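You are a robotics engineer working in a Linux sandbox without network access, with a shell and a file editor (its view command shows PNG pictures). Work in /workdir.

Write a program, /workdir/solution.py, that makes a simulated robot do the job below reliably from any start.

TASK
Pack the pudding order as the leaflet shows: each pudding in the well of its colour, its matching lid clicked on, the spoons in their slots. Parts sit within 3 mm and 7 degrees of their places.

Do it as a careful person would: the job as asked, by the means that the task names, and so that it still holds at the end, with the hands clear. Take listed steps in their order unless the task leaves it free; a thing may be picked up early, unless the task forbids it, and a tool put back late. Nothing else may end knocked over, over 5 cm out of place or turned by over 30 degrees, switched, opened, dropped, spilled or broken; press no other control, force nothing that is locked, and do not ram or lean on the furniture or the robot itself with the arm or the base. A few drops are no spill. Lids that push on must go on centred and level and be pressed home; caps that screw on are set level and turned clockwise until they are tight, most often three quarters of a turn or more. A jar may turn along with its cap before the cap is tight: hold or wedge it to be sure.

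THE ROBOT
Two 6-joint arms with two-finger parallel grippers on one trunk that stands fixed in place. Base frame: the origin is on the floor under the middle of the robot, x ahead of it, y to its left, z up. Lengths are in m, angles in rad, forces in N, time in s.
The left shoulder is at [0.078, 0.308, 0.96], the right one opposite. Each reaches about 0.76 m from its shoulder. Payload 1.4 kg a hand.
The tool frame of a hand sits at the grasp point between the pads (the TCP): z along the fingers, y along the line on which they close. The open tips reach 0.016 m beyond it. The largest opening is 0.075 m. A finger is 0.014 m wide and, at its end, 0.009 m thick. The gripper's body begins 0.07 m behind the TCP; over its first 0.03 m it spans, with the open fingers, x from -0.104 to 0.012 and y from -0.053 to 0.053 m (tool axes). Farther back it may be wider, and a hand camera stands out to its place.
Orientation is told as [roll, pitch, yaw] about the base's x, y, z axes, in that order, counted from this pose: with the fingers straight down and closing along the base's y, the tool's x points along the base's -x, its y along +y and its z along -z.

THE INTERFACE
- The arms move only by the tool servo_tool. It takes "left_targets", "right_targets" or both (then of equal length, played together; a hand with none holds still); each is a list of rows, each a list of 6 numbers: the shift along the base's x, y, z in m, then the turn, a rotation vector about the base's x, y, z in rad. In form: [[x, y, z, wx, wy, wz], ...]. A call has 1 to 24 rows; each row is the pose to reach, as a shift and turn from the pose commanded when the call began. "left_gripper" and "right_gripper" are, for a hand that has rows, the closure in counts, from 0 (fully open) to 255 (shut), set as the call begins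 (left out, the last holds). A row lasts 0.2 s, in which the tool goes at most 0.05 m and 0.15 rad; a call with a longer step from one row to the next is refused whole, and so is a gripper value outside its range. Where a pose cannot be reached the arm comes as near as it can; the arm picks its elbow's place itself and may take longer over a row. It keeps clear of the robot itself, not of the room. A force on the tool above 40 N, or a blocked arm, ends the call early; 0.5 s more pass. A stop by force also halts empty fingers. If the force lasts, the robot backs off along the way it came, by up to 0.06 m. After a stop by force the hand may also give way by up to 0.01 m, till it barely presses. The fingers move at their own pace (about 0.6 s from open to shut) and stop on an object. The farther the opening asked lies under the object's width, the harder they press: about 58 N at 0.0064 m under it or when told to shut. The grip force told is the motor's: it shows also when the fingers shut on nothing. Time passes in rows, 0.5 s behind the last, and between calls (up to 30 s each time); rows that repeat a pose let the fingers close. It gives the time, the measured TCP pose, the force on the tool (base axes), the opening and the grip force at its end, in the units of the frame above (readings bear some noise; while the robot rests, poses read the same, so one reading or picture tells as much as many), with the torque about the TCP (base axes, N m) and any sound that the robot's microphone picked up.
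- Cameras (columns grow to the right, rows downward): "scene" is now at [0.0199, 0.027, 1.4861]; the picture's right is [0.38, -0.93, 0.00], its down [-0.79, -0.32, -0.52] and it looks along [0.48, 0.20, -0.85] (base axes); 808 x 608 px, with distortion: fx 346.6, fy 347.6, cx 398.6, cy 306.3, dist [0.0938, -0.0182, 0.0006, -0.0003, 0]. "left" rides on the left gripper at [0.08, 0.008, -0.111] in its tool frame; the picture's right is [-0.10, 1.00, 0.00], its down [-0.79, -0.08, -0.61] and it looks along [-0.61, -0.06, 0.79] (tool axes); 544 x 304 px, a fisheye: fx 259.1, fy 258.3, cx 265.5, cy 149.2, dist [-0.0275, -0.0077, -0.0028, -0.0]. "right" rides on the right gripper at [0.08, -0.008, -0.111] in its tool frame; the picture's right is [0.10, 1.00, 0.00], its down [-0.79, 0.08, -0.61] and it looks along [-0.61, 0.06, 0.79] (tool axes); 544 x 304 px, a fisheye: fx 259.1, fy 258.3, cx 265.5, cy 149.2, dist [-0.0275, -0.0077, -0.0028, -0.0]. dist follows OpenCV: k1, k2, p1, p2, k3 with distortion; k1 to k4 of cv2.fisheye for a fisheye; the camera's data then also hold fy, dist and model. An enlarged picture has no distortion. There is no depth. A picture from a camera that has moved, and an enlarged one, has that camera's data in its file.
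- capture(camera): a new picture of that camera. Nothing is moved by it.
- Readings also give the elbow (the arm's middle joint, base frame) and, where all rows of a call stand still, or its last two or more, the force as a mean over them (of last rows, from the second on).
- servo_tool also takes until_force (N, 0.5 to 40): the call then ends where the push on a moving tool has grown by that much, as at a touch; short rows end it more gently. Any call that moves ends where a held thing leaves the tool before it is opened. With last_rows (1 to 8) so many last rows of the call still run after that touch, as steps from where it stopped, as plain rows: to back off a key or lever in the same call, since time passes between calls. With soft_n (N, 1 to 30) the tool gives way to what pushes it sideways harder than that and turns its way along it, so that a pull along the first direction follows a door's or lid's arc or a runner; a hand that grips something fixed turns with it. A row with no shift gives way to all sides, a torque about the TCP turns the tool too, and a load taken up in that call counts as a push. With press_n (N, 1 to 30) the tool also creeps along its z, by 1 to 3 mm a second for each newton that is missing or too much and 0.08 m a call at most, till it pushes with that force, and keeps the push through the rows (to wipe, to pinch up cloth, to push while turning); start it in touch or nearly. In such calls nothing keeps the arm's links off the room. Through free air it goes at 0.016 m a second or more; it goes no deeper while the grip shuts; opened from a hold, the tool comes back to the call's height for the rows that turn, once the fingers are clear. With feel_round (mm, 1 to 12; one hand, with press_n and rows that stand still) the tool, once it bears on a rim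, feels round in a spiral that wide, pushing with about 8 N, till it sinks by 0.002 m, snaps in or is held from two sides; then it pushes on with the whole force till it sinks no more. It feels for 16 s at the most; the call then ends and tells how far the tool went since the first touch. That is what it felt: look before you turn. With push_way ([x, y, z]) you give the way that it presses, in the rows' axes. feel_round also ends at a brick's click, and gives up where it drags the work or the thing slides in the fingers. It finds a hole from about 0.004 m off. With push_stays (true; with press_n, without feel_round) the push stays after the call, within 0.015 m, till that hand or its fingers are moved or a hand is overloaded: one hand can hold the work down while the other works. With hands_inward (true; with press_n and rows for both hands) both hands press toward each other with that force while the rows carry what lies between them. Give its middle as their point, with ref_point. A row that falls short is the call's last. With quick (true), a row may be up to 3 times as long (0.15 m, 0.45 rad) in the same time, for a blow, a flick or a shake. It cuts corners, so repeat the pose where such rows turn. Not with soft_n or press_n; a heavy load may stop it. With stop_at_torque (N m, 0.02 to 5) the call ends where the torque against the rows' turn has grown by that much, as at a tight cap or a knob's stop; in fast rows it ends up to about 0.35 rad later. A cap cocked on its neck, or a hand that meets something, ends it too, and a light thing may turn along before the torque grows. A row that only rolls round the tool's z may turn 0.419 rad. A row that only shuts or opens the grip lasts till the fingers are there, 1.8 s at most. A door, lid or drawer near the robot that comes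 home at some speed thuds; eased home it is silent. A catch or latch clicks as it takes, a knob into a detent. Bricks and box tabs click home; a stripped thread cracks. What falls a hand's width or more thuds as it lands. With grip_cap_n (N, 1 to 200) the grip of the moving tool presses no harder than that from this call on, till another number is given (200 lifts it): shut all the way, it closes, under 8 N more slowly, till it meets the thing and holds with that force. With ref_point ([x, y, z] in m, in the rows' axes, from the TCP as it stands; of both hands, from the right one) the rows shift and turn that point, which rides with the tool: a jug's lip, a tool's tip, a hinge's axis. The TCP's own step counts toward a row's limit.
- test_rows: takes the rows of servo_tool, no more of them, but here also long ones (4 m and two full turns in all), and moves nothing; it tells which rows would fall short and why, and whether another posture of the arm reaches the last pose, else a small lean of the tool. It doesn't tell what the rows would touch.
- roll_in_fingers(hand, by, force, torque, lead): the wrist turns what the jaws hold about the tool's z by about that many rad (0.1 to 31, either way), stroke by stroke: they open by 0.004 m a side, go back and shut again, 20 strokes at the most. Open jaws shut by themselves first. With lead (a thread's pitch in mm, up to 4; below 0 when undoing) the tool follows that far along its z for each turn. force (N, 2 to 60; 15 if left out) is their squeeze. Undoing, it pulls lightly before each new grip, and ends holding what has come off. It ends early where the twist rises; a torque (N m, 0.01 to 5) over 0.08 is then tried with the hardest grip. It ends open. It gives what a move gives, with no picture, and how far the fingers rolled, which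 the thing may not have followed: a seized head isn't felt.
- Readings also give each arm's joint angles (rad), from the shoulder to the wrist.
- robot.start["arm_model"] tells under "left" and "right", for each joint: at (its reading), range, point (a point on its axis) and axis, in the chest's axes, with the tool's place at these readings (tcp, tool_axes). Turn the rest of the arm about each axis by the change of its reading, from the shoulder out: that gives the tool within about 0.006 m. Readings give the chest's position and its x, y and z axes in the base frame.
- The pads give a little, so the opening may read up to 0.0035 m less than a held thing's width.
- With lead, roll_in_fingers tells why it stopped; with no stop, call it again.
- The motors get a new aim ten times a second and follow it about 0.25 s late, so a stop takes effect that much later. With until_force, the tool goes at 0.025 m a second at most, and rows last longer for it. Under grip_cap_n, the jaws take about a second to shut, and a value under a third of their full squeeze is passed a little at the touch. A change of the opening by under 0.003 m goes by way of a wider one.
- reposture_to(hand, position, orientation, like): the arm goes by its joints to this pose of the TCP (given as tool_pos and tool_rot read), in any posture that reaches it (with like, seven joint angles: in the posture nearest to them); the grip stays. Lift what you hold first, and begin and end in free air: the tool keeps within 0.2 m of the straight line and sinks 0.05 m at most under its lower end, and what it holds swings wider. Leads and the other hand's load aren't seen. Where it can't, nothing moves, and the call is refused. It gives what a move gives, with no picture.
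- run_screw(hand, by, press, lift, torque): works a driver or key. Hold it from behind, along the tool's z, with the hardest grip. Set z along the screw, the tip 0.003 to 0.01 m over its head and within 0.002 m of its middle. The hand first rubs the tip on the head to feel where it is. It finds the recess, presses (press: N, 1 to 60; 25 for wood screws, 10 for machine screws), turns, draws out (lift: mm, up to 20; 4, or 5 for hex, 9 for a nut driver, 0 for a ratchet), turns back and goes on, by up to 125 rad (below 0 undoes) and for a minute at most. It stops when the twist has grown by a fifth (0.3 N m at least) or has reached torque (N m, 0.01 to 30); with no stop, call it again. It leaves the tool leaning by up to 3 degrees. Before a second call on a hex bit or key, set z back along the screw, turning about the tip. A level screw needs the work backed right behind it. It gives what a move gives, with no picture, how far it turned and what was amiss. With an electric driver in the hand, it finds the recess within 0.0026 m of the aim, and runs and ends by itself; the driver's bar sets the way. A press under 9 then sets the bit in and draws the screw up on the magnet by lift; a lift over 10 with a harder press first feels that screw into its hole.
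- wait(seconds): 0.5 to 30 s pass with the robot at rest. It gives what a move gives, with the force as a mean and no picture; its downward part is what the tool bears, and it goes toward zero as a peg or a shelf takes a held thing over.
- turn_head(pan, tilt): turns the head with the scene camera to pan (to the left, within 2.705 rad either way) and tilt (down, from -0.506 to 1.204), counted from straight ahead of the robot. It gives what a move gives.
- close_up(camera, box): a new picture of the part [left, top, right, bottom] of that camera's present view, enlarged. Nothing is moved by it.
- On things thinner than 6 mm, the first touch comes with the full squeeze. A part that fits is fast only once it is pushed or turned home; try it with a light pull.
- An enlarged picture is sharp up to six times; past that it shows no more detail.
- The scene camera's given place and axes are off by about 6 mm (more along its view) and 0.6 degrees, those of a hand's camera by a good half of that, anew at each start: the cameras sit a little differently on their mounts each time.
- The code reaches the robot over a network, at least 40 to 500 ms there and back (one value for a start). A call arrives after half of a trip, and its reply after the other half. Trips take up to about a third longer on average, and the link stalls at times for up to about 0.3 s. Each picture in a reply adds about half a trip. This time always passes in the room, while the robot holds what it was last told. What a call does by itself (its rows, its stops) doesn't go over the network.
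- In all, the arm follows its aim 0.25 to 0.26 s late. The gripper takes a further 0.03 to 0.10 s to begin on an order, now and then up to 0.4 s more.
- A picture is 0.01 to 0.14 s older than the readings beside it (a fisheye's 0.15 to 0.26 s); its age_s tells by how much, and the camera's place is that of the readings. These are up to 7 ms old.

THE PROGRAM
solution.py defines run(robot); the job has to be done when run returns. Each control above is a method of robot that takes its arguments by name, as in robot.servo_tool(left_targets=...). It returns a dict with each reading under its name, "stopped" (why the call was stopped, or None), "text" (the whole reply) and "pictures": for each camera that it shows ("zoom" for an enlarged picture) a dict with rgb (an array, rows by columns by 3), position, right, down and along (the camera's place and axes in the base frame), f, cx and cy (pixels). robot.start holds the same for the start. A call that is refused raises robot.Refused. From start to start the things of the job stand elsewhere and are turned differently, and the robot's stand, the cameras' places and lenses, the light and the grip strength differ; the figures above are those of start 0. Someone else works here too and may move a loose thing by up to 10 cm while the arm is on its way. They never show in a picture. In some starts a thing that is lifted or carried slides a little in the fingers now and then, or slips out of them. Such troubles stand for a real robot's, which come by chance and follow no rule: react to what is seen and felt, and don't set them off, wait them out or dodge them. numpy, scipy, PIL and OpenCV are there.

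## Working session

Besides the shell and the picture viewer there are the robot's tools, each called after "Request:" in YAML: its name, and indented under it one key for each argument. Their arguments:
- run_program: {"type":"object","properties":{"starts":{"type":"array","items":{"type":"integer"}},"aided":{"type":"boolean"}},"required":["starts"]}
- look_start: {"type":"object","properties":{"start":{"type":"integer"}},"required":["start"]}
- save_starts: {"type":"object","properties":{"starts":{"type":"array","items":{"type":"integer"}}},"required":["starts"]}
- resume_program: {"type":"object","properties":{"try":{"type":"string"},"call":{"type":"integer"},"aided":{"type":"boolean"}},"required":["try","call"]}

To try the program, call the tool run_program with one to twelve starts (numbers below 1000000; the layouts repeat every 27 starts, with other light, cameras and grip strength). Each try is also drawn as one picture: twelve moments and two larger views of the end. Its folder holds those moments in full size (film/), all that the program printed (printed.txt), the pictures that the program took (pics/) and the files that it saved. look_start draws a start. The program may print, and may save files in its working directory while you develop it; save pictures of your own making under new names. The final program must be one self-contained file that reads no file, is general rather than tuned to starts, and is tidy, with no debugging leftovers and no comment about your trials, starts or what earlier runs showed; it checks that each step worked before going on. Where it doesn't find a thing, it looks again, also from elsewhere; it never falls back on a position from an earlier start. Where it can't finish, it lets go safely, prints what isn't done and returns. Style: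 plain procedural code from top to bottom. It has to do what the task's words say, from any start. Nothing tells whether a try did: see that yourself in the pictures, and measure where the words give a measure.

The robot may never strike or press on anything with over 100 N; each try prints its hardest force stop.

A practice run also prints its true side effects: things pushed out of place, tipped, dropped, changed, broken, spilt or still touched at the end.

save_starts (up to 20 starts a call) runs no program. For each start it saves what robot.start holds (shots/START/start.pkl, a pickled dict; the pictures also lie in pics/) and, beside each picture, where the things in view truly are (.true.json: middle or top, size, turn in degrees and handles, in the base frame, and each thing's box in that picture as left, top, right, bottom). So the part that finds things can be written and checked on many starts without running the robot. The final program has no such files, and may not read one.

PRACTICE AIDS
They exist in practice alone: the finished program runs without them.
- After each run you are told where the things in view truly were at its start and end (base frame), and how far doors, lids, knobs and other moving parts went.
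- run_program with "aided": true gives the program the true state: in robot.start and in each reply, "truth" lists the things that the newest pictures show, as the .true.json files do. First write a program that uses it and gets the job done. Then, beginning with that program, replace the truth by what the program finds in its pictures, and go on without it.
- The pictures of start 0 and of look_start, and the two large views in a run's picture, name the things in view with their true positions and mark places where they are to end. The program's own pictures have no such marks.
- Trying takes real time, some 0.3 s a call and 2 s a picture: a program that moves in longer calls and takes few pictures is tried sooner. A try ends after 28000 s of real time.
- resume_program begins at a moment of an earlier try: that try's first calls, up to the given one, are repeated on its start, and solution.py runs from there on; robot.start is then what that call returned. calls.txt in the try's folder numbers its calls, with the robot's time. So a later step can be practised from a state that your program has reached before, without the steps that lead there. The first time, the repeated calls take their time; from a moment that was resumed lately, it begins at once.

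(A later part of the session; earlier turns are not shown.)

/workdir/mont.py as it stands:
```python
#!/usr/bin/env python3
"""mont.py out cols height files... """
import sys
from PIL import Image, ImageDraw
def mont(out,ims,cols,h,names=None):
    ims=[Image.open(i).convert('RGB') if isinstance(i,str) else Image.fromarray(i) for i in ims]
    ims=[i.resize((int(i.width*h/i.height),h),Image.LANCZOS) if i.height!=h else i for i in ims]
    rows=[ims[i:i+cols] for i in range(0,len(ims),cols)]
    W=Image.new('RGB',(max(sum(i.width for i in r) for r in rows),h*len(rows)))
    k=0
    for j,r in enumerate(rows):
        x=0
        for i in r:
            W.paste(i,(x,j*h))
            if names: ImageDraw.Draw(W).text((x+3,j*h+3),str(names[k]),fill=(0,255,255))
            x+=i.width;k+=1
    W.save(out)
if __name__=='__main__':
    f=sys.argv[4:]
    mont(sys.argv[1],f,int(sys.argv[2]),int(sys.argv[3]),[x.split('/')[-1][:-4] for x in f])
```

```bash
cd /workdir; cat src/60_move.py src/70_job.py; cat dbg.py
```

```text
# ---------------------------------------------------------------- moving

def servo(robot, world, arm, rows, opening=None, **options):
    hand = world[arm]
    if opening is not None:
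        options[arm + "_gripper"] = int(round(255 * (1 - opening / FULL_OPENING)))
    reply = robot.servo_tool(**{arm + "_targets": np.asarray(rows).tolist()}, **options)
    take_readings(world, reply)
    if "snap" in (reply.get("heard") or ""):
        world["snapped"].add(hand["holds"])
    if reply["stopped"]:
        raise Setback(f"the {arm} arm was stopped: {reply['stopped']}")
    if hand["holds"] and hand["opening"] < 0.5 * hand["held width"] - 0.0003:
        raise Setback("it has slipped in the fingers")


def between(arm, start, end, shares):
    """Tool poses on a line that is straight, but for a bend round the arm's own base. The yaw goes round the way
    that the wrist allows, and apart from the tilt."""
    def yaw(tool):
        outward = tool[:3, 3] - ARM_BASE[arm]
        azimuth = np.arctan2(outward[1], outward[0])
        return azimuth + wrapped(heading(tool) - azimuth)

    shares, swing = np.asarray(shares)[:, None], yaw(end) - yaw(start)
    twist = twist_between(start, nudged(end, np.r_[0, 0, 0, -swing * UP]))
    tools = nudged(np.tile(start, (len(shares), 1, 1)), shares * twist)
    away = (np.concatenate([tools, [start, end]])[:, :3, 3] - ARM_BASE[arm]) * (1, 1, 0)
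    too_near = np.maximum(0, min(0.19, *length(away[-2:])) - length(away))
    tools = shifted(tools, (unit(away) * too_near[:, None])[:-2])
    return nudged(tools, shares * np.r_[0, 0, 0, swing * UP])


def path_through(world, arm, corners, speed):
    """Poses, a row apart, on straight lines through these corners. The path slows down at each corner and
    bends toward the shoulder where the arm would be stretched."""
    path = [world["poses"]["hand", arm]]
    for corner in corners:
        dense = between(arm, path[-1], corner, np.linspace(0, 1, 9))
        steps = np.array([twist_between(*pair) for pair in zip(dense, dense[1:])])
        count = int(np.ceil(10 * max(length(steps[:, :3]).max() / (0.2 * speed), length(steps[:, 3:]).max() / 0.14)))
        ramp = np.minimum(np.arange(1, count + 2), np.arange(count + 1, 0, -1)).clip(max=max(1, count / 5))
        path += [path[-1]] * (len(path) > 1) + list(between(arm, path[-1], corner, np.cumsum(ramp) / ramp.sum()))
    path = np.array(path)
    spare = arm_posture(arm, reading_for(world, arm, path))["spare"]
    from_ends = np.maximum(0, length(path[:, None, :3, 3] - path[[0, -1], :3, 3]) - 0.03)
    missing = (np.maximum(spare[[0, -1]], -0.001) + 0.3 * from_ends).min(1).clip(max=0.015) - spare
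    path[1:] = shifted(path, 1.1 * np.maximum(0, missing)[:, None] * unit((ARM_BASE[arm] - path[:, :3, 3]) * (1, 1, 0)))[1:]
    return path


def glide(robot, world, arm, corners, opening=None, speed=0.22):
    """Go through these poses. Tells whether the arm kept up."""
    readings = reading_for(world, arm, path_through(world, arm, corners, speed))
    for first in range(0, len(readings) - 1, 21):
        rows = [twist_between(readings[first], row) for row in readings[first + 1:first + 22]]
        servo(robot, world, arm, rows, None if first else opening)
        behind = twist_between(world[arm]["reading"], readings[first + len(rows)])
        if length(behind[:3]) > 0.03 or length(behind[3:]) > 0.15:
            return False
    return True


def route(world, arm, goal, opening):
    """Corners of a way to a pose: up, across as low as is safe, and down."""
    poses, hand = world["poses"], world[arm]
    start, spheres = poses["hand", arm], hand_spheres(opening)
    if hand["holds"]:
        spheres = np.vstack([spheres, part_spheres(hand["holds"][0], hand["grip"])])
    best = (np.inf, [goal])
    for level in np.arange(min(start[2, 3], goal[2, 3]), BOARD_Z + 0.28, 0.012):
        if level < best[0]:
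            corners = [shifted(end, UP * (level - end[2, 3])) for end in (start, goal) if level > end[2, 3] + 0.005] + [goal]
            path = path_through(world, arm, corners, 0.07)
            gaps = clearance(poses, path, spheres, [hand["holds"]])
            aside = length(path[:, None, :2, 3] - path[[0, -1], :2, 3])
            wanted = np.where(path[:, 2, 3] > level - 0.006, 0.024, (gaps[[0, -1]] + 0.3 * aside).min(1).clip(max=0.024))
            cost = level + 20 * max(0, (wanted - gaps).max()) + 0.2 * max(0, strain(world, arm, path).max() - 0.9)
            best = min(best, (cost, corners), key=lambda option: option[0])
    return best[1]


def travel(robot, world, arm, goal, opening=None):
    for _ in range(3):
        if glide(robot, world, arm, route(world, arm, goal, max(world[arm]["opening"], opening or 0)), opening):
            return
    raise Setback(f"the {arm} arm does not get there")


def park(robot, world, arm):
    """Fold the arm away to its side, out of the other's way and of the scene camera's sight."""
    azimuth = np.radians(75) * np.sign(ARM_BASE[arm][1])
    spot = pose_of(ARM_BASE[arm] + turn(UP * azimuth) @ [0.195, 0, 0.03], tool_axes(azimuth, 0.07))
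    if length(world["poses"]["hand", arm][:3, 3] - spot[:3, 3]) > 0.05:
        travel(robot, world, arm, spot)


def home_in(robot, world, arm, goal, within, point=(0, 0, 0)):
    """Correct the soft arm until a point of the tool frame is that near its place for the goal pose."""
    for rounds_left in range(5, -1, -1):
        tool = world["poses"]["hand", arm]
        off, twist = placed(goal, point) - placed(tool, point), twist_between(tool, goal)
        if not rounds_left or (length(off / within) < 1 and length(twist[3:]) < 0.025):
            return off
        twist[3:] *= 0.6
        twist[:3] = 0.8 * off - np.cross(twist[3:], tool[:3, :3] @ point)
        twist /= max(1, length(twist[:3]) / 0.01, length(twist[3:]) / 0.1)
        servo(robot, world, arm, [twist, twist])


def push_down(robot, world, arm, distance, sideways=(0, 0)):
    """Aim that far down, slowly. Gives how far the tool stays behind its aim, which is what it presses with."""
    before, count = world[arm]["reading"][2, 3], int(np.ceil(abs(distance) / 0.006))
    servo(robot, world, arm, np.outer(np.arange(1, count + 1) / count, [*sideways, -distance, 0, 0, 0]))
    return distance - (before - world[arm]["reading"][2, 3])


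# ---------------------------------------------------------------- picking and placing

def corners_of(pose, kind):
    half = 0.012 if kind == "spoon" else 0.03
    return placed(pose, [(x, y, z) for x in (-half, half) for y in (-half, half) for z in (0, HEIGHT[kind])])


def release(robot, world, station):
    """Open the fingers a little and draw the hand back."""
    arm = station["arm"]
    world[arm]["holds"] = None
    servo(robot, world, arm, [np.zeros(6)], opening_for(station["grasp"], PUT_MARGIN), grip_cap_n=FULL_GRIP)
    glide(robot, world, arm, [shifted(world["poses"]["hand", arm], station["way"] * 0.05)], speed=0.1)


def pick(robot, world, name, station):
    """Check the part from close by, move in and close the fingers on it."""
    arm, grasp, hand, poses = station["arm"], station["grasp"], world[station["arm"]], world["poses"]
    planned, standoff = poses[name], 0.06 if name[0] == "lid" else 0.045

    def tool(distance):
        return shifted(poses[name] @ station["turn"] @ grasp["tool"], station["way"] * distance)

    expected = strain(world, arm, tool(0)[None])[0]
    travel(robot, world, arm, tool(standoff), opening_for(grasp, PICK_MARGIN))
    for _ in range(3):
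        if name not in look(robot, world, arm, corners_of(poses[name], name[0]), name):
            forget(world, name)
            raise Setback("it is not where it was seen")
        if length(poses[name][:3, 3] - planned[:3, 3]) > 0.012:
            raise Setback("it has been moved")
        if strain(world, arm, tool(0)[None])[0] > min(1.0, max(0.75, expected + 0.15)):
            raise Setback("it is a farther stretch than it seemed")
        off = twist_between(poses["hand", arm], tool(standoff))
        if length(np.cross(off[:3], station["way"])) < 0.01 and length(off[3:]) < 0.04:
            break
        glide(robot, world, arm, [tool(standoff)])

    # A stretched arm moves by fits and starts, so it goes in a few corrected steps.
    steps = (0.035, 0.024, 0.012) if strain(world, arm, tool(0)[None])[0] > 0.4 else ()
    glide(robot, world, arm, [tool(0.035)] + [tool(0.002)] * (not steps), speed=0.08)
    for distance in steps:
        home_in(robot, world, arm, tool(distance), 0.004)
    if length(home_in(robot, world, arm, tool(0), 0.0025) / (0.005, 0.005, 0.007)) > 1:
        raise Setback("the fingers do not get to it")
    grip = inverse(poses["hand", arm]) @ poses[name] @ station["turn"]
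    servo(robot, world, arm, [np.zeros(6)], 0.0, grip_cap_n=grasp["force"])
    if hand["opening"] < EMPTY_OPENING or abs(hand["opening"] - grasp["width"]) > 0.006:
        raise Setback("the fingers did not close on it")
    grip[1, 3] -= placed(grip, grasp["tool"][:3, 3])[1]
    hand.update({"holds": name, "grip": grip, "held width": hand["opening"]})
    world["holder"][name] = ("hand", arm)
    world["snapped"].discard(name)


def lift(robot, world, station):
    """Draw the held part straight up from its site, in corrected steps as long as it could jam."""
    arm, poses, site = station["arm"], world["poses"], station["site"]
    name, depth = world[arm]["holds"], depth_in(site["holder"])
    start, resting = poses["hand", arm], site["pose"][2, 3]
    for _ in range(8):
        height = poses[name][2, 3] - resting
        if height > depth + 0.008:
            return
        goal = height + 0.02 if height < depth - 0.015 else depth + 0.022
        goal += poses["hand", arm][2, 3] - height - start[2, 3]
        glide(robot, world, arm, [shifted(start, UP * goal)], speed=0.08)
    raise Setback("it does not come free")


def press_home(robot, world, arm, name, seat):
    """Lower the held part onto its seat, press lightly and ease off again. Tells whether it got there."""
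    must_snap = name[0] == "lid" and seat[2, 3] > BOARD_Z + LID_SEAT
    limit, pressing = 0.04 if must_snap else 0.025, 0.0
    for _ in range(6):
        off = seat[:3, 3] - world["poses"][name][:3, 3]
        arrived = name in world["snapped"] if must_snap else off[2] > -0.003 and pressing > 0.004
        if arrived or pressing > limit - 0.004:
            break
        pressing += push_down(robot, world, arm, np.clip(0.01 - off[2], 0.006, limit - pressing), 0.7 * off[:2].clip(-0.002, 0.002))
    if pressing > 0.004:
        push_down(robot, world, arm, -pressing)
    return name in world["snapped"] if must_snap else seat[2, 3] - world["poses"][name][2, 3] > -0.007


def put(robot, world, name, station):
    """Carry the held part over a site, line it up by sight, press it in and let go."""
    arm, hand, poses, holder = station["arm"], world[station["arm"]], world["poses"], station["site"]["holder"]
    mouth, within = depth_in(holder), {"spoon": 0.0012, "cup": 0.002, "lid": 0.001}[name[0]] if holder else 0.005

    def seat(height=0.0):
        return shifted((site_in(poses, holder) if holder else station["site"])["pose"] @ station["turn"], UP * height)

    def tool(height):
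        return seat(height) @ inverse(hand["grip"])

    travel(robot, world, arm, tool(mouth + 0.022))
    for attempt in range(5):
        points = np.vstack([corners_of(poses[name], name[0]), ball(seat()[:3, 3], 0.04), ball(seat(-0.03)[:3, 3], 0.04)])
        seen = look(robot, world, arm, points, holder)
        off = twist_between(poses[name], seat(mouth + 0.022))
        if name in seen and (not holder or holder in seen) and length(off[:2]) < 0.012 and length(off[3:]) < 0.06:
            glide(robot, world, arm, [tool(mouth + 0.008)], speed=0.06)
            home_in(robot, world, arm, tool(mouth + 0.005), (within, within, 0.006), hand["grip"][:3, 3])
            if press_home(robot, world, arm, name, seat()):
                poses[name], world["holder"][name] = seat(), holder
                return release(robot, world, station)
            lift(robot, world, {**station, "site": {"pose": seat(0.008), "holder": holder}})
        else:
            glide(robot, world, arm, [tool(mouth + 0.022 + 0.015 * (name not in seen) * (attempt % 2 == 0))], speed=0.1)
    raise Setback("it does not go into its place" if name in seen else "it is not seen in the hand")


def still_held(robot, world, arm):
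    """Whether the hand still has its part. The pads may close all the way on a spoon, so that takes a look."""
    hand, name = world[arm], world[arm]["holds"]
    if name:
        take_readings(world, robot.wait(seconds=1))
        hand["held width"] = hand["opening"]
        if hand["opening"] < EMPTY_OPENING and name not in look(robot, world, arm, corners_of(world["poses"][name], name[0])):
            hand["holds"] = None
            forget(world, name)
    return bool(hand["holds"])


def set_down(robot, world, arm):
    """Lower the held part until it rests on whatever is below."""
    name, pressing = world[arm]["holds"], 0.0
    while pressing < 0.018 and world["poses"][name][2, 3] > BOARD_Z - 0.02:
        pressing += push_down(robot, world, arm, 0.012)
    push_down(robot, world, arm, -pressing)


def carry(robot, world, name, source, target):
    """Bring the held part to its target. If it will not go in, it is taken back to where it came from."""
    for station in (target, target, source):
        try:
            lift(robot, world, source)
            put(robot, world, name, station)
        except Setback:
            if not still_held(robot, world, source["arm"]):
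                raise
        else:
            if station is target:
                return
            raise Setback("it does not go into its place")
    set_down(robot, world, source["arm"])
    raise Setback("it goes neither into its place nor back")


def transfer(robot, world, plan):
    """Move a part as planned. Whatever happens, the hand ends up empty."""
    name, arm = plan["name"], plan["pick"]["arm"]
    try:
        pick(robot, world, name, plan["pick"])
        carry(robot, world, name, plan["pick"], plan["put"])
    except (Setback, robot.Refused):
        world["failed"].append((name, arm, id(plan["pick"]["grasp"])))
        if world[arm]["holds"]:
            forget(world, name)
        release(robot, world, plan["pick"])
        raise


# ---------------------------------------------------------------- the job

MOST_FAILURES = 5


def hover(robot, world, arm, place):
    """Bring the open hand to where its camera looks down at a place. Tells whether the arm has such a pose."""
    outward = unit((place - ARM_BASE[arm]) * (1, 1, 0))
    tools = np.array([pose_of(place + 0.17 * UP - (0.17 * np.tan(tilt + 0.38) - 0.035) * outward,
                              tool_axes(np.arctan2(outward[1], outward[0]), tilt)) for tilt in np.arange(-0.3, 0.8, 0.1)])
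    usable = (strain(world, arm, tools) < 0.3) & (clearance(world["poses"], tools, hand_spheres(FULL_OPENING)) > 0.025)
    if usable.any():
        travel(robot, world, arm, tools[usable][0], FULL_OPENING)
    return usable.any()


def calibrate(robot, world, arm, name):
    """Before a hand's first job, measure how its camera sits and how far off it reads, at the carrier or the part."""
    for place in (middle(world["poses"], PLATE), world["poses"][name][:3, 3]):
        if hover(robot, world, arm, place):
            calibrate_mount(robot, world, arm)
            if look(robot, world, arm, ball(place, 0.11)):
                world[arm]["calibrated"] = True
                return
    raise Setback(f"the {arm} hand does not find its bearings")


def search_by_hand(robot, world, wanted):
    """Look over the board with the hands' cameras for parts that the scene camera does not show."""
    poses = world["poses"]
    places = [placed(poses[BOARD], (x, y, 0)) for y in (-0.22, 0.22, 0.0) for x in (-0.08, 0.055, 0.19)]
    for place in places:
        if all(name in poses for name in wanted):
            return
        arm, other = sorted(ARMS, key=lambda side: length(place - ARM_BASE[side]))
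        park(robot, world, other)
        if hover(robot, world, arm, place):
            look(robot, world, arm, ball(place, 0.14))
            view = take_view(robot, world, arm, ball(place, 0.17))
            for name in sorted(set(wanted) - set(poses), key=lambda part: part[0]):
                seek(world, [view], name)


def note_done(world, seen):
    """Count those of these parts as done that sit in their places as they should."""
    poses = world["poses"]
    for name in named(seen, *PARTS):
        holder = world["holder"].get(name)
        if holder == ("cup", name[1]) and name in world["snapped"]:
            world["done"].add(name)
        elif holder and (holder[0] == "slot" or holder == ("well", name[1])):
            off = middle(poses, name) - middle({name: site_in(poses, holder)["pose"]}, name)
            if length(off) < 0.003 and lean(poses[name]) < np.radians(6):
                world["done"].add(name)


def take_stock(robot, world, failures):
    """Clear the view and find all parts. Gives those that can be packed next, in the leaflet's order."""
    def clear_view():
        for arm in ARMS:
            park(robot, world, arm)

    clear_view()
    note_done(world, survey(robot, world))
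    missing = [name for name in ORDER if name not in world["poses"] and failures[name] < MOST_FAILURES]
    if missing:
        search_by_hand(robot, world, missing)
        failures.update(name for name in missing if name not in world["poses"])
        clear_view()
    return [name for name in ORDER if name not in world["done"] and failures[name] < MOST_FAILURES
            and (name[0] != "lid" or ("cup", name[1]) in world["done"])]


def next_step(world, waiting):
    """The part to pack next, and its holder. The spoons are alike, so any of them may go into any slot."""
    name = waiting[0]
    spoons = [spoon for spoon in named(waiting, "spoon") if spoon in world["poses"]]
    if not spoons:
        return name, (HOME[name[0]], name[1])
    for spoon in spoons:
        if world["holder"][spoon] in named(world["poses"], "slot"):
            return spoon, world["holder"][spoon]
    return next_spoon(world, spoons, [slot for slot in named(world["poses"], "slot") if slot not in world["holder"].values()])


def pack(robot, world, name, holder):
    """Make the next move toward putting a part into its holder, and check the result."""
    if name not in world["poses"]:
        raise Setback("it is not found")
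    plan = plan_transfer(world, name, holder)
    if plan["cost"] == np.inf:
        raise Setback("it is out of reach")
    if not world[plan["pick"]["arm"]]["calibrated"]:
        return calibrate(robot, world, plan["pick"]["arm"], plan["name"])
    transfer(robot, world, plan)
    if plan["put"]["site"]["holder"] == holder:
        note_done(world, look(robot, world, plan["put"]["arm"], corners_of(world["poses"][name], name[0]), name))
        if name not in world["done"]:
            raise Setback("it is not seen to sit right")


def run(robot):
    world, failures = new_world(robot.start), collections.Counter()
    for _ in range(60):
        name = ("the", "survey")
        try:
            waiting = take_stock(robot, world, failures)
            if not waiting:
                break
            name, holder = next_step(world, waiting)
            pack(robot, world, name, holder)
        except (Setback, robot.Refused) as setback:
            print(*name, "-", setback)
            failures[name] += 1
            if failures["the", "survey"] >= MOST_FAILURES:
                break
    left = [f"{kind} {label}" for kind, label in ORDER if (kind, label) not in world["done"]]
    print("Not packed: " + ", ".join(left) if left else "The order is packed.")


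# ================= DEV ONLY =================
import pickle, time, traceback, copy
LOG=open('say.txt','w'); FITS=[]; ST={'t':0,'pic':0,'world':None,'calls':0,'real':time.time()}
def say(*a): print(f"[{ST['calls']} {ST['t']:.0f}]",*a,file=LOG,flush=True)
def mm(v): return np.round(np.asarray(v)*1000,1).tolist()
def dg(v): return np.round(np.degrees(v),1).tolist()
def nm(n): return f"{n[0]}:{n[1]}" if n else None
class Spy:
    def __init__(s,r): s.r=r; s.start=r.start; s.Refused=r.Refused
    def __getattr__(s,k):
        def call(**kw):
            ST['calls']+=1
            rep=getattr(s.r,k)(**kw)
            ST['t']=rep.get('time',ST['t'])
            if k=='close_up': ST['pic']+=1
            if 'truth' in rep and k=='close_up': ST['truth']=rep['truth']
            if k=='wait': say('  wait',mm(rep['left_gripper_width']),mm(rep['right_gripper_width']),rep.get('heard'))
            if k=='servo_tool':
                a='left' if 'left_targets' in kw else 'right'; rows=np.array(kw[a+'_targets']); h=ST['world'][a]
                got=twist_between(h['reading'],read_pose(rep,a))
                ex={x:y for x,y in rep.items() if x not in s.start and 'mean' not in x and 'allow' not in x and x not in('truth',)}
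                say('  servo',a[0],len(rows),'cmd',mm(rows[-1,:3]),dg(rows[-1,3:]),'miss',mm(got[:3]-rows[-1,:3]),dg(got[3:]-rows[-1,3:]),'F',rep[a+'_wrist_force'],'w',mm(rep[a+'_gripper_width']),rep[a+'_finger_force'],{x:y for x,y in kw.items() if 'targets' not in x} or '',rep['stopped'] or '',ex or '')
            return rep
        return call
def wrap(name):
    def deco(f):
        old=globals()[name]; globals()[name]=lambda *a,**k: f(old,*a,**k)
    return deco
@wrap('new_world')
def _(old,*a): ST['world']=old(*a); return ST['world']
@wrap('close_up')
def _(old,*a): v=old(*a); v['id']=ST['pic']; return v
@wrap('fit')
def _(old,poses,views,names,movers,sweeps=()):
    sv=lambda v:{k:x for k,x in v.items() if k!='image'}
    rec=dict(holder=dict(ST['world']['holder']),call=ST['calls'],poses=dict(poses),views=[sv(v) for v in views],names=list(names),movers=copy.deepcopy(movers),sweeps=[(v['id'],list(g),s) for v,g,s in sweeps])
    out=old(poses,views,names,movers,sweeps); rec.update(out=out[0],support=out[1],truth=ST.get('truth'),reading={a:ST['world'][a]['reading'] for a in ARMS}); FITS.append(rec); ST['fit']=rec; ST['movers']=movers
    return out
def sup(rec,least=15): return ' '.join(f"{c[0]}/{n[0][:2]}{str(n[1])[:3]}={v[1]/v[0]:.2f}" for (c,n),v in rec['support'].items() if v[0]>least and (n[0] in PARTS or n[0]=='finger'))
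@wrap('look')
def _(old,robot,world,arm,points,target=None,**k):
    held=world[arm]['holds']; g=world[arm]['grip']; out=old(robot,world,arm,points,target,**k); r=ST['fit']; H=('hand',arm)
    d=twist_between(r['poses'][H],r['out'][H]); b=twist_between(world[arm]['reading'],world['poses'][H]); s=''
    if target in r['poses']: e=twist_between(r['poses'][target],r['out'][target]); s+=f" target {mm(e[:3])} {dg(e[3:])}"
    if held: e=twist_between(g,inverse(r['out'][H])@r['out'][held]); s+=f" inhand {mm(e[:3])} {dg(e[3:])}"
    fx=named(r['names'],*CARRIER,'stand')
    say('LOOK',f'fit{len(FITS)-1}',arm[0],nm(target),'ok' if out else 'FAIL','hand',mm(d[:3]),dg(d[3:]),'bias',mm(b[:3]),dg(b[3:]),s,'fix',[round(float(backing(r['support'],v['camera'][1],fx)),2) for v in r['views']],sup(r))
    return out
@wrap('calibrate_mount')
def _(old,robot,world,arm): old(robot,world,arm); say('MOUNT',f'fit{len(FITS)-1}',arm,mm(world[arm]['mount'][:3,3]-world[arm]['given mount'][:3,3]),sup(ST['fit']))
@wrap('survey')
def _(old,robot,world):
    n=len(FITS); before=dict(world['poses']); out=old(robot,world); P=world['poses']; k=[i for i in range(n,len(FITS)) if len(FITS[i]['views'])==2][-1]; r=FITS[k]
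    say('SURVEY',f'fit{k}','fits',len(FITS)-n,'carrier',round(backing(r['support'],'scene',named(P,'well','slot')),2),mm(twist_between(r['poses'][PLATE],P[PLATE])[:2]),sup(r),'unconfirmed',[nm(x) for x in ORDER if x not in out],'new',{nm(x):(mm(P[x][:2,3]),nm(world['holder'][x])) for x in out if x in P and x[0]!='stand' and (x not in before or length(P[x][:3,3]-before[x][:3,3])>0.005)})
    pickle.dump(FITS,open('fits.pkl','wb')); return out
@wrap('seek')
def _(old,world,views,name):
    n=len(FITS); old(world,views,name); sh=sorted([(round(float(backing(r['support'],views[0]['camera'][1],[name])),2),n+i) for i,r in enumerate(FITS[n:])],reverse=True)
    say('  seek',nm(name),views[0]['camera'][1],len(sh),sh[:4],name in world['poses'])
@wrap('forget')
def _(old,world,name): say('FORGET',nm(name)); old(world,name)
@wrap('search_by_hand')
def _(old,robot,world,wanted): say('HANDSEARCH',wanted); old(robot,world,wanted)
def st(s): return (s['arm'][0],round(np.degrees(np.arccos(-s['grasp']['tool'][2,2]))),s['grasp']['width'],'spin',dg(heading(s['site']['pose']@s['turn']@s['grasp']['tool'])),'cost',round(s['cost'],1),nm(s['site']['holder']))
@wrap('pick')
def _(old,robot,world,name,s): say('PICK',nm(name),*st(s),mm(world['poses'][name][:3,3]),'real',round(time.time()-ST['real'])); return old(robot,world,name,s)
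@wrap('put')
def _(old,robot,world,name,s): say('PUT',nm(name),*st(s)); return old(robot,world,name,s)
@wrap('home_in')
def _(old,*a,**k): c=ST['calls']; o=old(*a,**k); say(' homed',mm(o),'in',ST['calls']-c); return o
@wrap('pack')
def _(old,robot,world,name,holder):
    try: old(robot,world,name,holder)
    finally:
        P=world['poses']; h=world['holder'].get(name); pickle.dump(FITS,open('fits.pkl','wb'))
        if h and h[0]!='hand': say(' SEAT',nm(name),nm(h),mm(middle(P,name)-middle({name:site_in(P,h)['pose']},name)),dg(lean(P[name])),name in world['done'])
_init=Setback.__init__
def _say(s,*a): say('RAISE',*a); Exception.__init__(s,*a)
Setback.__init__=_say
def guarded(old,robot):
    try: old(Spy(robot))
    except Exception: say(traceback.format_exc()); print(traceback.format_exc()[-200:])
    finally:
        say('END real',round(time.time()-ST['real']),'cpu',round(time.process_time())); pickle.dump(FITS,open('fits.pkl','wb')); pickle.dump(ST['world'],open('world.pkl','wb'))
wrap('run')(guarded)
```

```bash
cd /workdir; for s in 60 68; do echo == $s; grep -n "RAISE\|PICK\|PUT\|FORGET\|SEAT\|leant\|HANDSEARCH" runs/019_start$s/say.txt | cut -c1-170 | grep -v spoon | head -70; done
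```

```text
== 60
17:[6 7] HANDSEARCH [('cup', 'mango')]
56:[42 110] HANDSEARCH [('cup', 'mango')]
116:[98 227] HANDSEARCH [('cup', 'mango')]
175:[153 333] HANDSEARCH [('cup', 'mango')]
233:[207 434] HANDSEARCH [('cup', 'mango')]
299:[268 554] PICK cup:matcha l 32 0.053 spin -25.2 cost 0.0 None [527.9, 79.4, 748.1] real 1267
308:[275 578] PUT cup:matcha l 32 0.053 spin -39.7 cost 0.0 well:matcha
319:[284 590]  SEAT cup:matcha well:matcha [0.5, 0.3, 0.3] 0.1 True
325:[288 599] PICK cup:cocoa l 12 0.053 spin -14.6 cost 0.0 None [515.1, 180.5, 748.0] real 1342
332:[293 619] PUT cup:cocoa l 12 0.053 spin -49.7 cost 0.0 well:cocoa
343:[302 634]  SEAT cup:cocoa well:cocoa [0.7, 0.3, 0.5] 0.1 True
349:[306 642] PICK cup:berry l 50 0.053 spin -19.5 cost 0.0 None [686.1, 78.5, 747.9] real 1412
359:[315 664] PUT cup:berry l 50 0.053 spin -38.8 cost 0.0 well:berry
370:[326 679]  SEAT cup:berry well:berry [0.8, -0.1, 0.3] 0.3 True
376:[330 688] PICK lid:matcha r 18 0.06 spin -32.6 cost 0.0 None [424.0, -415.4, 747.9] real 1496
384:[336 705] PUT lid:matcha r 18 0.06 spin -16.8 cost 0.2 cup:matcha
396:[346 720]  SEAT lid:matcha cup:matcha [0.6, -0.2, -0.6] 0.1 True
401:[349 725] PICK lid:cocoa r 25 0.06 spin -1.8 cost 5.8 None [196.3, -226.8, 747.9] real 1572
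408:[354 745] PUT lid:cocoa r 25 0.06 spin 126.7 cost 0.3 cup:cocoa
421:[370 772] RAISE it does not go into its place
423:[371 774] PUT lid:cocoa r 25 0.06 spin 126.7 cost 0.3 cup:cocoa
435:[387 796] RAISE it does not go into its place
437:[388 798] PUT lid:cocoa r 25 0.06 spin -1.8 cost 5.8 None
450:[405 818] RAISE it is not seen in the hand
458:[412 826] RAISE it goes neither into its place nor back
459:[412 826] FORGET lid:cocoa
467:[417 834] RAISE it is out of reach
471:[419 834] RAISE it is out of reach
475:[421 834] RAISE it is out of reach
479:[423 834] RAISE it is out of reach
483:[425 834] PICK lid:berry r 10 0.06 spin -8.5 cost 0.0 None [361.8, -265.5, 747.9] real 1880
491:[431 889] PUT lid:berry r 10 0.06 spin 68.5 cost 0.0 cup:berry
502:[440 903]  SEAT lid:berry cup:berry [0.3, 0.7, -0.5] 0.1 True
== 68
137:[124 321] PICK cup:matcha l 32 0.053 spin -22.4 cost 0.0 None [482.1, 125.5, 748.0] real 852
145:[130 342] PUT cup:matcha l 32 0.053 spin -39.4 cost 0.0 well:matcha
158:[141 359]  SEAT cup:matcha well:matcha [0.4, -0.3, 0.4] 0.1 True
162:[145 367] PICK cup:mango r 50 0.053 spin 17.0 cost 0.4 None [715.6, -100.1, 748.1] real 938
172:[154 392] PUT cup:mango r 50 0.053 spin 8.4 cost 0.0 well:mango
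183:[165 413]  SEAT cup:mango well:mango [0.2, 0.4, 0.2] 0.1 True
186:[168 422] PICK cup:cocoa l 32 0.053 spin -9.3 cost 0.0 None [621.1, 208.1, 748.0] real 1048
189:[170 433] FORGET cup:cocoa
190:[170 433] RAISE it is not where it was seen
196:[175 442] PICK cup:cocoa l 42 0.053 spin -12.6 cost 0.0 None [651.1, 167.7, 748.0] real 1086
206:[183 463] PUT cup:cocoa l 42 0.053 spin -49.1 cost 0.0 well:cocoa
218:[193 479]  SEAT cup:cocoa well:cocoa [0.2, -0.5, 0.3] 0.1 True
222:[197 488] RAISE it is out of reach
224:[199 488] RAISE it is out of reach
226:[201 488] RAISE it is out of reach
228:[203 488] RAISE it is out of reach
230:[205 488] RAISE it is out of reach
232:[207 488] PICK lid:matcha r 18 0.06 spin -43.4 cost 0.1 None [291.6, -355.1, 747.9] real 1323
240:[213 569] PUT lid:matcha r 18 0.06 spin -32.6 cost 0.2 cup:matcha
261:[231 595]  SEAT lid:matcha cup:matcha [0.5, -0.4, -0.4] 0.2 True
264:[234 601] PICK lid:mango r 25 0.06 spin 35.0 cost 0.1 None [534.2, 33.0, 747.3] real 1404
273:[241 621] PUT lid:mango r 25 0.06 spin -6.5 cost 0.1 cup:mango
284:[250 635]  SEAT lid:mango cup:mango [0.5, 0.1, -0.6] 0.3 True
287:[253 641] PICK lid:cocoa r 25 0.06 spin -4.5 cost 0.7 None [205.9, -230.0, 747.9] real 1470
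294:[258 657] PUT lid:cocoa r 25 0.06 spin 110.5 cost 0.2 cup:cocoa
307:[271 680] RAISE it does not go into its place
309:[272 682] PUT lid:cocoa r 25 0.06 spin 110.5 cost 0.2 cup:cocoa
321:[283 696] RAISE it does not go into its place
323:[284 698] PUT lid:cocoa r 25 0.06 spin -4.5 cost 0.7 None
336:[301 718] RAISE it is not seen in the hand
344:[308 727] RAISE it goes neither into its place nor back
345:[308 727] FORGET lid:cocoa
351:[313 734] PICK lid:cocoa r 25 0.06 spin -4.7 cost 1.3 None [205.6, -231.2, 748.0] real 1664
358:[318 751] PUT lid:cocoa r 25 0.06 spin 110.5 cost 0.7 cup:cocoa
371:[330 772] RAISE it does not go into its place
373:[331 774] PUT lid:cocoa r 25 0.06 spin 110.5 cost 0.7 cup:cocoa
385:[343 790] RAISE it does not go into its place
387:[344 792] PUT lid:cocoa r 25 0.06 spin -4.7 cost 1.3 None
400:[361 811] RAISE it is not seen in the hand
408:[368 820] RAISE it goes neither into its place nor back
409:[368 820] FORGET lid:cocoa
415:[373 827] PICK lid:cocoa r 25 0.06 spin -5.1 cost 1.2 None [208.2, -231.2, 748.0] real 1844
423:[379 845] PUT lid:cocoa r 25 0.06 spin 110.5 cost 1.2 cup:cocoa
436:[393 868] RAISE it does not go into its place
438:[394 870] PUT lid:cocoa r 25 0.06 spin 110.5 cost 1.2 cup:cocoa
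450:[410 893] RAISE it does not go into its place
452:[411 895] PUT lid:cocoa r 25 0.06 spin -5.1 cost 1.2 None
465:[428 914] RAISE it is not seen in the hand
473:[435 923] RAISE it goes neither into its place nor back
474:[435 923] FORGET lid:cocoa
480:[440 930] PICK lid:cocoa l 25 0.06 spin 45.5 cost 2.6 None [207.2, -232.0, 748.0] real 2056
485:[446 941] PICK lid:cocoa r 25 0.06 spin -5.0 cost 2.0 None [206.7, -231.7, 748.0] real 2076
492:[451 958] PUT lid:cocoa r 25 0.06 spin 110.5 cost 1.7 cup:cocoa
505:[467 986] RAISE it does not go into its place
507:[468 988] PUT lid:cocoa r 25 0.06 spin 110.5 cost 1.7 cup:cocoa
519:[481 1004] RAISE it does not go into its place
521:[482 1006] PUT lid:cocoa r 25 0.06 spin -5.0 cost 2.0 None
534:[499 1025] RAISE it is not seen in the hand
542:[506 1034] RAISE it goes neither into its place nor back
543:[506 1034] FORGET lid:cocoa
```

```bash
cd /workdir; cat lg.sh dev.py show.py reach.py; ls; ls runs/019_start60
```

```text
#!/bin/bash
# lg.sh run from to [width]
sed -n "$2,$3p" runs/$1*/say.txt | sed "s/, /,/g; s/np.float64//g; s/{'stops so far': [0-9]*}//; s/{'[a-z]* hand out of reach.*/OOR/; s/stopped in row.*/STOP/; s/'grip_cap_n'/cap/; s/'[a-z]*_gripper'/g/" | cut -c1-${4:-230}
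"""offline helpers"""
import glob, pickle, json, sys, time
import numpy as np, cv2
from mont import mont
exec(compile(''.join(open(f).read() for f in sorted(glob.glob('src/*.py'))),'all','exec'))
def as_view(p,cam):
    return {"camera":("camera",cam),"given":camera_pose(p),"f":p["f"],"centre":np.array([p["cx"],p["cy"]]),"image":cv2.GaussianBlur(p["rgb"].astype(np.float32)+8,(0,0),0.8),"rgb":p["rgb"]}
def undist(p,cam,f,size,aim=(0,0)):
    c=np.array(size)/2-f*np.array(aim); x,y=np.meshgrid((np.arange(size[0])-c[0])/f,(np.arange(size[1])-c[1])/f); r=np.hypot(x,y)+1e-9
    b=np.arctan(r) if p['model']=='fisheye' else r; b=b*(1+p['dist'][0]*b*b+p['dist'][1]*b**4)
    im=cv2.remap(p['rgb'],(p['cx']+p['f']*x/r*b).astype('f4'),(p['cy']+p['fy']*y/r*b).astype('f4'),cv2.INTER_CUBIC)
    return as_view({**p,'rgb':im,'f':f,'cx':c[0],'cy':c[1]},cam)
def overlay(poses,view,names,k=2):
    im=cv2.resize(view['rgb'] if 'rgb' in view else np.clip(view['image']-8,0,255).astype('u1'),None,fx=k,fy=k,interpolation=cv2.INTER_CUBIC)
    for n in names:
        for m in nearby_edges(poses,view,n,0.001):
            good=((np.abs(m['offsets'])<1.2)&(m['merits']>0)).any(1)
            for u,g in zip(m['pixels'],good): cv2.circle(im,tuple(np.round((u+.5)*k-.5).astype(int).tolist()),2 if k>=2 else 1,(0,255,255) if g else (255,0,0),-1)
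    return im
def read_pose(r,a): return pose_of(r[a+'_tool_pos'],Rotation.from_euler('xyz',r[a+'_tool_rot']).as_matrix()@POINTING_DOWN)
import os
def rundir(k):
    k=str(k)
    if k.startswith('runs'): return k
    q=k.split('.'); return sorted(glob.glob(f'runs/{int(q[0]):03d}_'+(f'start{q[1]}' if len(q)>1 else '*')))[0]
_c={}
def fits(k):
    if k not in _c: _c[k]=pickle.load(open(rundir(k)+'/fits.pkl','rb'))
    return _c[k]
def load(k,i):
    r=dict(fits(k)[i]); Z=sorted(glob.glob(rundir(k)+'/pics/*_zoom.png'),key=lambda f:int(os.path.basename(f).split('_')[0])); V=[]
    for v in r['views']:
        rgb=cv2.imread(Z[v['id']-1])[...,::-1].copy(); V.append({**v,'rgb':rgb,'image':cv2.GaussianBlur(rgb.astype(np.float32)+8,(0,0),0.8)})
    r['views']=V
    def nrm(p):
        u,_,vt=np.linalg.svd(p[:3,:3]); return pose_of(p[:3,3],u@vt if np.abs(p[:3,:3]@p[:3,:3].T-np.eye(3)).max()<0.3 else spin(heading(p))[:3,:3])
    r['poses']={k:nrm(p) for k,p in r['poses'].items()}; r['out']={k:nrm(p) for k,p in r['out'].items()}
    r['movers']=[{**m,'frame':nrm(m['frame'])} for m in r['movers']]
    return r
import copy
def refit(r):
    by={v['id']:v for v in r['views']}
    return fit(r['poses'],r['views'],r['names'],copy.deepcopy(r['movers']),[(by[i],g,s) for i,g,s in r['sweeps']])
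def crop(im,P,v,c,rad,k=2):
    u=project(P,v,np.array([c]))[0]*k; s=int(k*v['f']*rad/seen_from(P[v['camera']],np.array(c))[2])
    return cv2.getRectSubPix(im,(2*s,2*s),(float(u[0]),float(u[1])))
"""show.py run fit[:kind:label]... [raw] [re] [h=..] [c=..] [r=..]"""
from dev import *
a=sys.argv[2:]; o={x.split('=')[0]:float(x.split('=')[1]) for x in a if '=' in x}; ims=[];nms=[]
for x in a:
    if not x[0].isdigit(): continue
    q=x.split(':'); r=load(sys.argv[1],int(q[0])); P=refit(r)[0] if 're' in a else r['out']
    for v in r['views']:
        L=[overlay(P,v,r['names'])]
        if 'raw' in a: L.append(overlay(P,v,[]))
        if 'only' in a: L=[overlay(P,v,[])]
        for im in L:
            if len(q)>1: im=crop(im,P,v,middle(P,(q[1],int(q[2]) if q[2].isdigit() else q[2])),o.get('r',0.06))
            ims.append(im); nms.append(x)
mont('tmp/a.png',ims,int(o.get('c',3)),int(o.get('h',500)),nms)
from dev import *
FL=dict(green='matcha',yellow='mango',pink='berry',brown='cocoa')
def truth_things(T):
    sp=[t for t in T if 'spoon' in t['name']]; R=turn(UP*np.radians(sp[0]['yaw']+90)); c=np.mean([t['centre'] for t in sp],0)-R@[0.13,0,0]; c[2]=BOARD_Z
    P={**carrier_poses(pose_of(c,R)),**board_poses(pose_of(c,R))}
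    for i in range(4): P['spoon',i]=P['stand',i]
    for t in T:
        n=t['name'].split()
        if n[-1]=='pudding': P['cup',n[0]]=pose_of([*t['centre'][:2],BOARD_Z])
        if n[-1]=='lid': P['lid',FL[n[0]]]=pose_of([*t['centre'][:2],BOARD_Z])
    return P
def truth_world(s):
    w=new_world(pickle.load(open(f'shots/{s}/start.pkl','rb')))
    w['poses'].update(truth_things(json.load(open(f'shots/{s}/pics/000_scene.true.json'))['things']))
    for n in named(w['poses'],*PARTS): w['holder'][n]=('stand',n[1]) if n[0]=='spoon' else None
    return w
def spr(p):
    v=[arm_posture(q['arm'],(q['site']['pose']@q['turn']@q['grasp']['tool'])[None])['spare'][0]*1000 for q in (p['pick'],p['put'])]
    return f'({v[0]:.0f},{v[1]:.0f})' if min(v)<25 else ''
def d(p):
    if p['cost']==np.inf: return 'NONE'
    g=p['pick']['grasp']; R=g['tool']; t=round(np.degrees(np.arccos(-R[2,2])))
    return f"{p['pick']['arm'][0]}{t}{'E%d'%round(np.degrees(heading(R))) if g['width']==0.022 else ''}{'s%d'%round(-R[0,3]*1000) if p['name'][0]=='cup' and R[0,3] else ''}:{p['cost']:.0f}{spr(p)}"
def do(w,n,h,out):
    for k in range(4):
        p=plan_transfer(w,n,h); m=p['name']; out.append(('' if m==n else f'[{m[0]}{m[1]}]')+d(p))
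        s=p['put']['site'] if p['cost']<np.inf else site_in(w['poses'],h)
        w['poses'][m],w['holder'][m]=s['pose'],s['holder']
        if s['holder']==h: break
        out[-1]+='>>'
if __name__=='__main__':
  for s in eval(sys.argv[1]):
    w=truth_world(s); out=[]; t=time.time(); sp=[('spoon',i) for i in range(4)]; sl=[('slot',i) for i in range(4)]
    while sp:
        a,b=next_spoon(w,sp,sl); out.append(f'{a[1]}>{b[1]}'); do(w,a,b,out); sp.remove(a); sl.remove(b)
    t1=time.time()-t
    for k,h in(('cup','well'),('lid','cup')):
        out.append('|')
        for f in WELLS:
            if (k,f) in w['poses'] and (h,f) in w['poses']: do(w,(k,f),(h,f),out)
    print(s,' '.join(out),round(t1),round(time.time()-t),flush=True)
__pycache__
anab.py
anab2.py
anab3.py
anab4.py
anab5.py
build.sh
bundle.py
colstat.py
dbg.py
dev.py
exp.py
fit_carrier.py
fit_parts.py
fit_parts2.py
geofit.py
h.sh
harness.py
kin.py
lag.py
lag2.py
lag3.py
lg.sh
meas.py
mk.sh
mont.py
old
pics
putstat.py
reach.py
runs
seg.sh
shots
show.py
solution.py
src
start0
tmp
tsurvey.py
xlib.py
calls.txt
film
film.png
fits.pkl
pics
printed.txt
say.txt
solution.py
world.pkl
```

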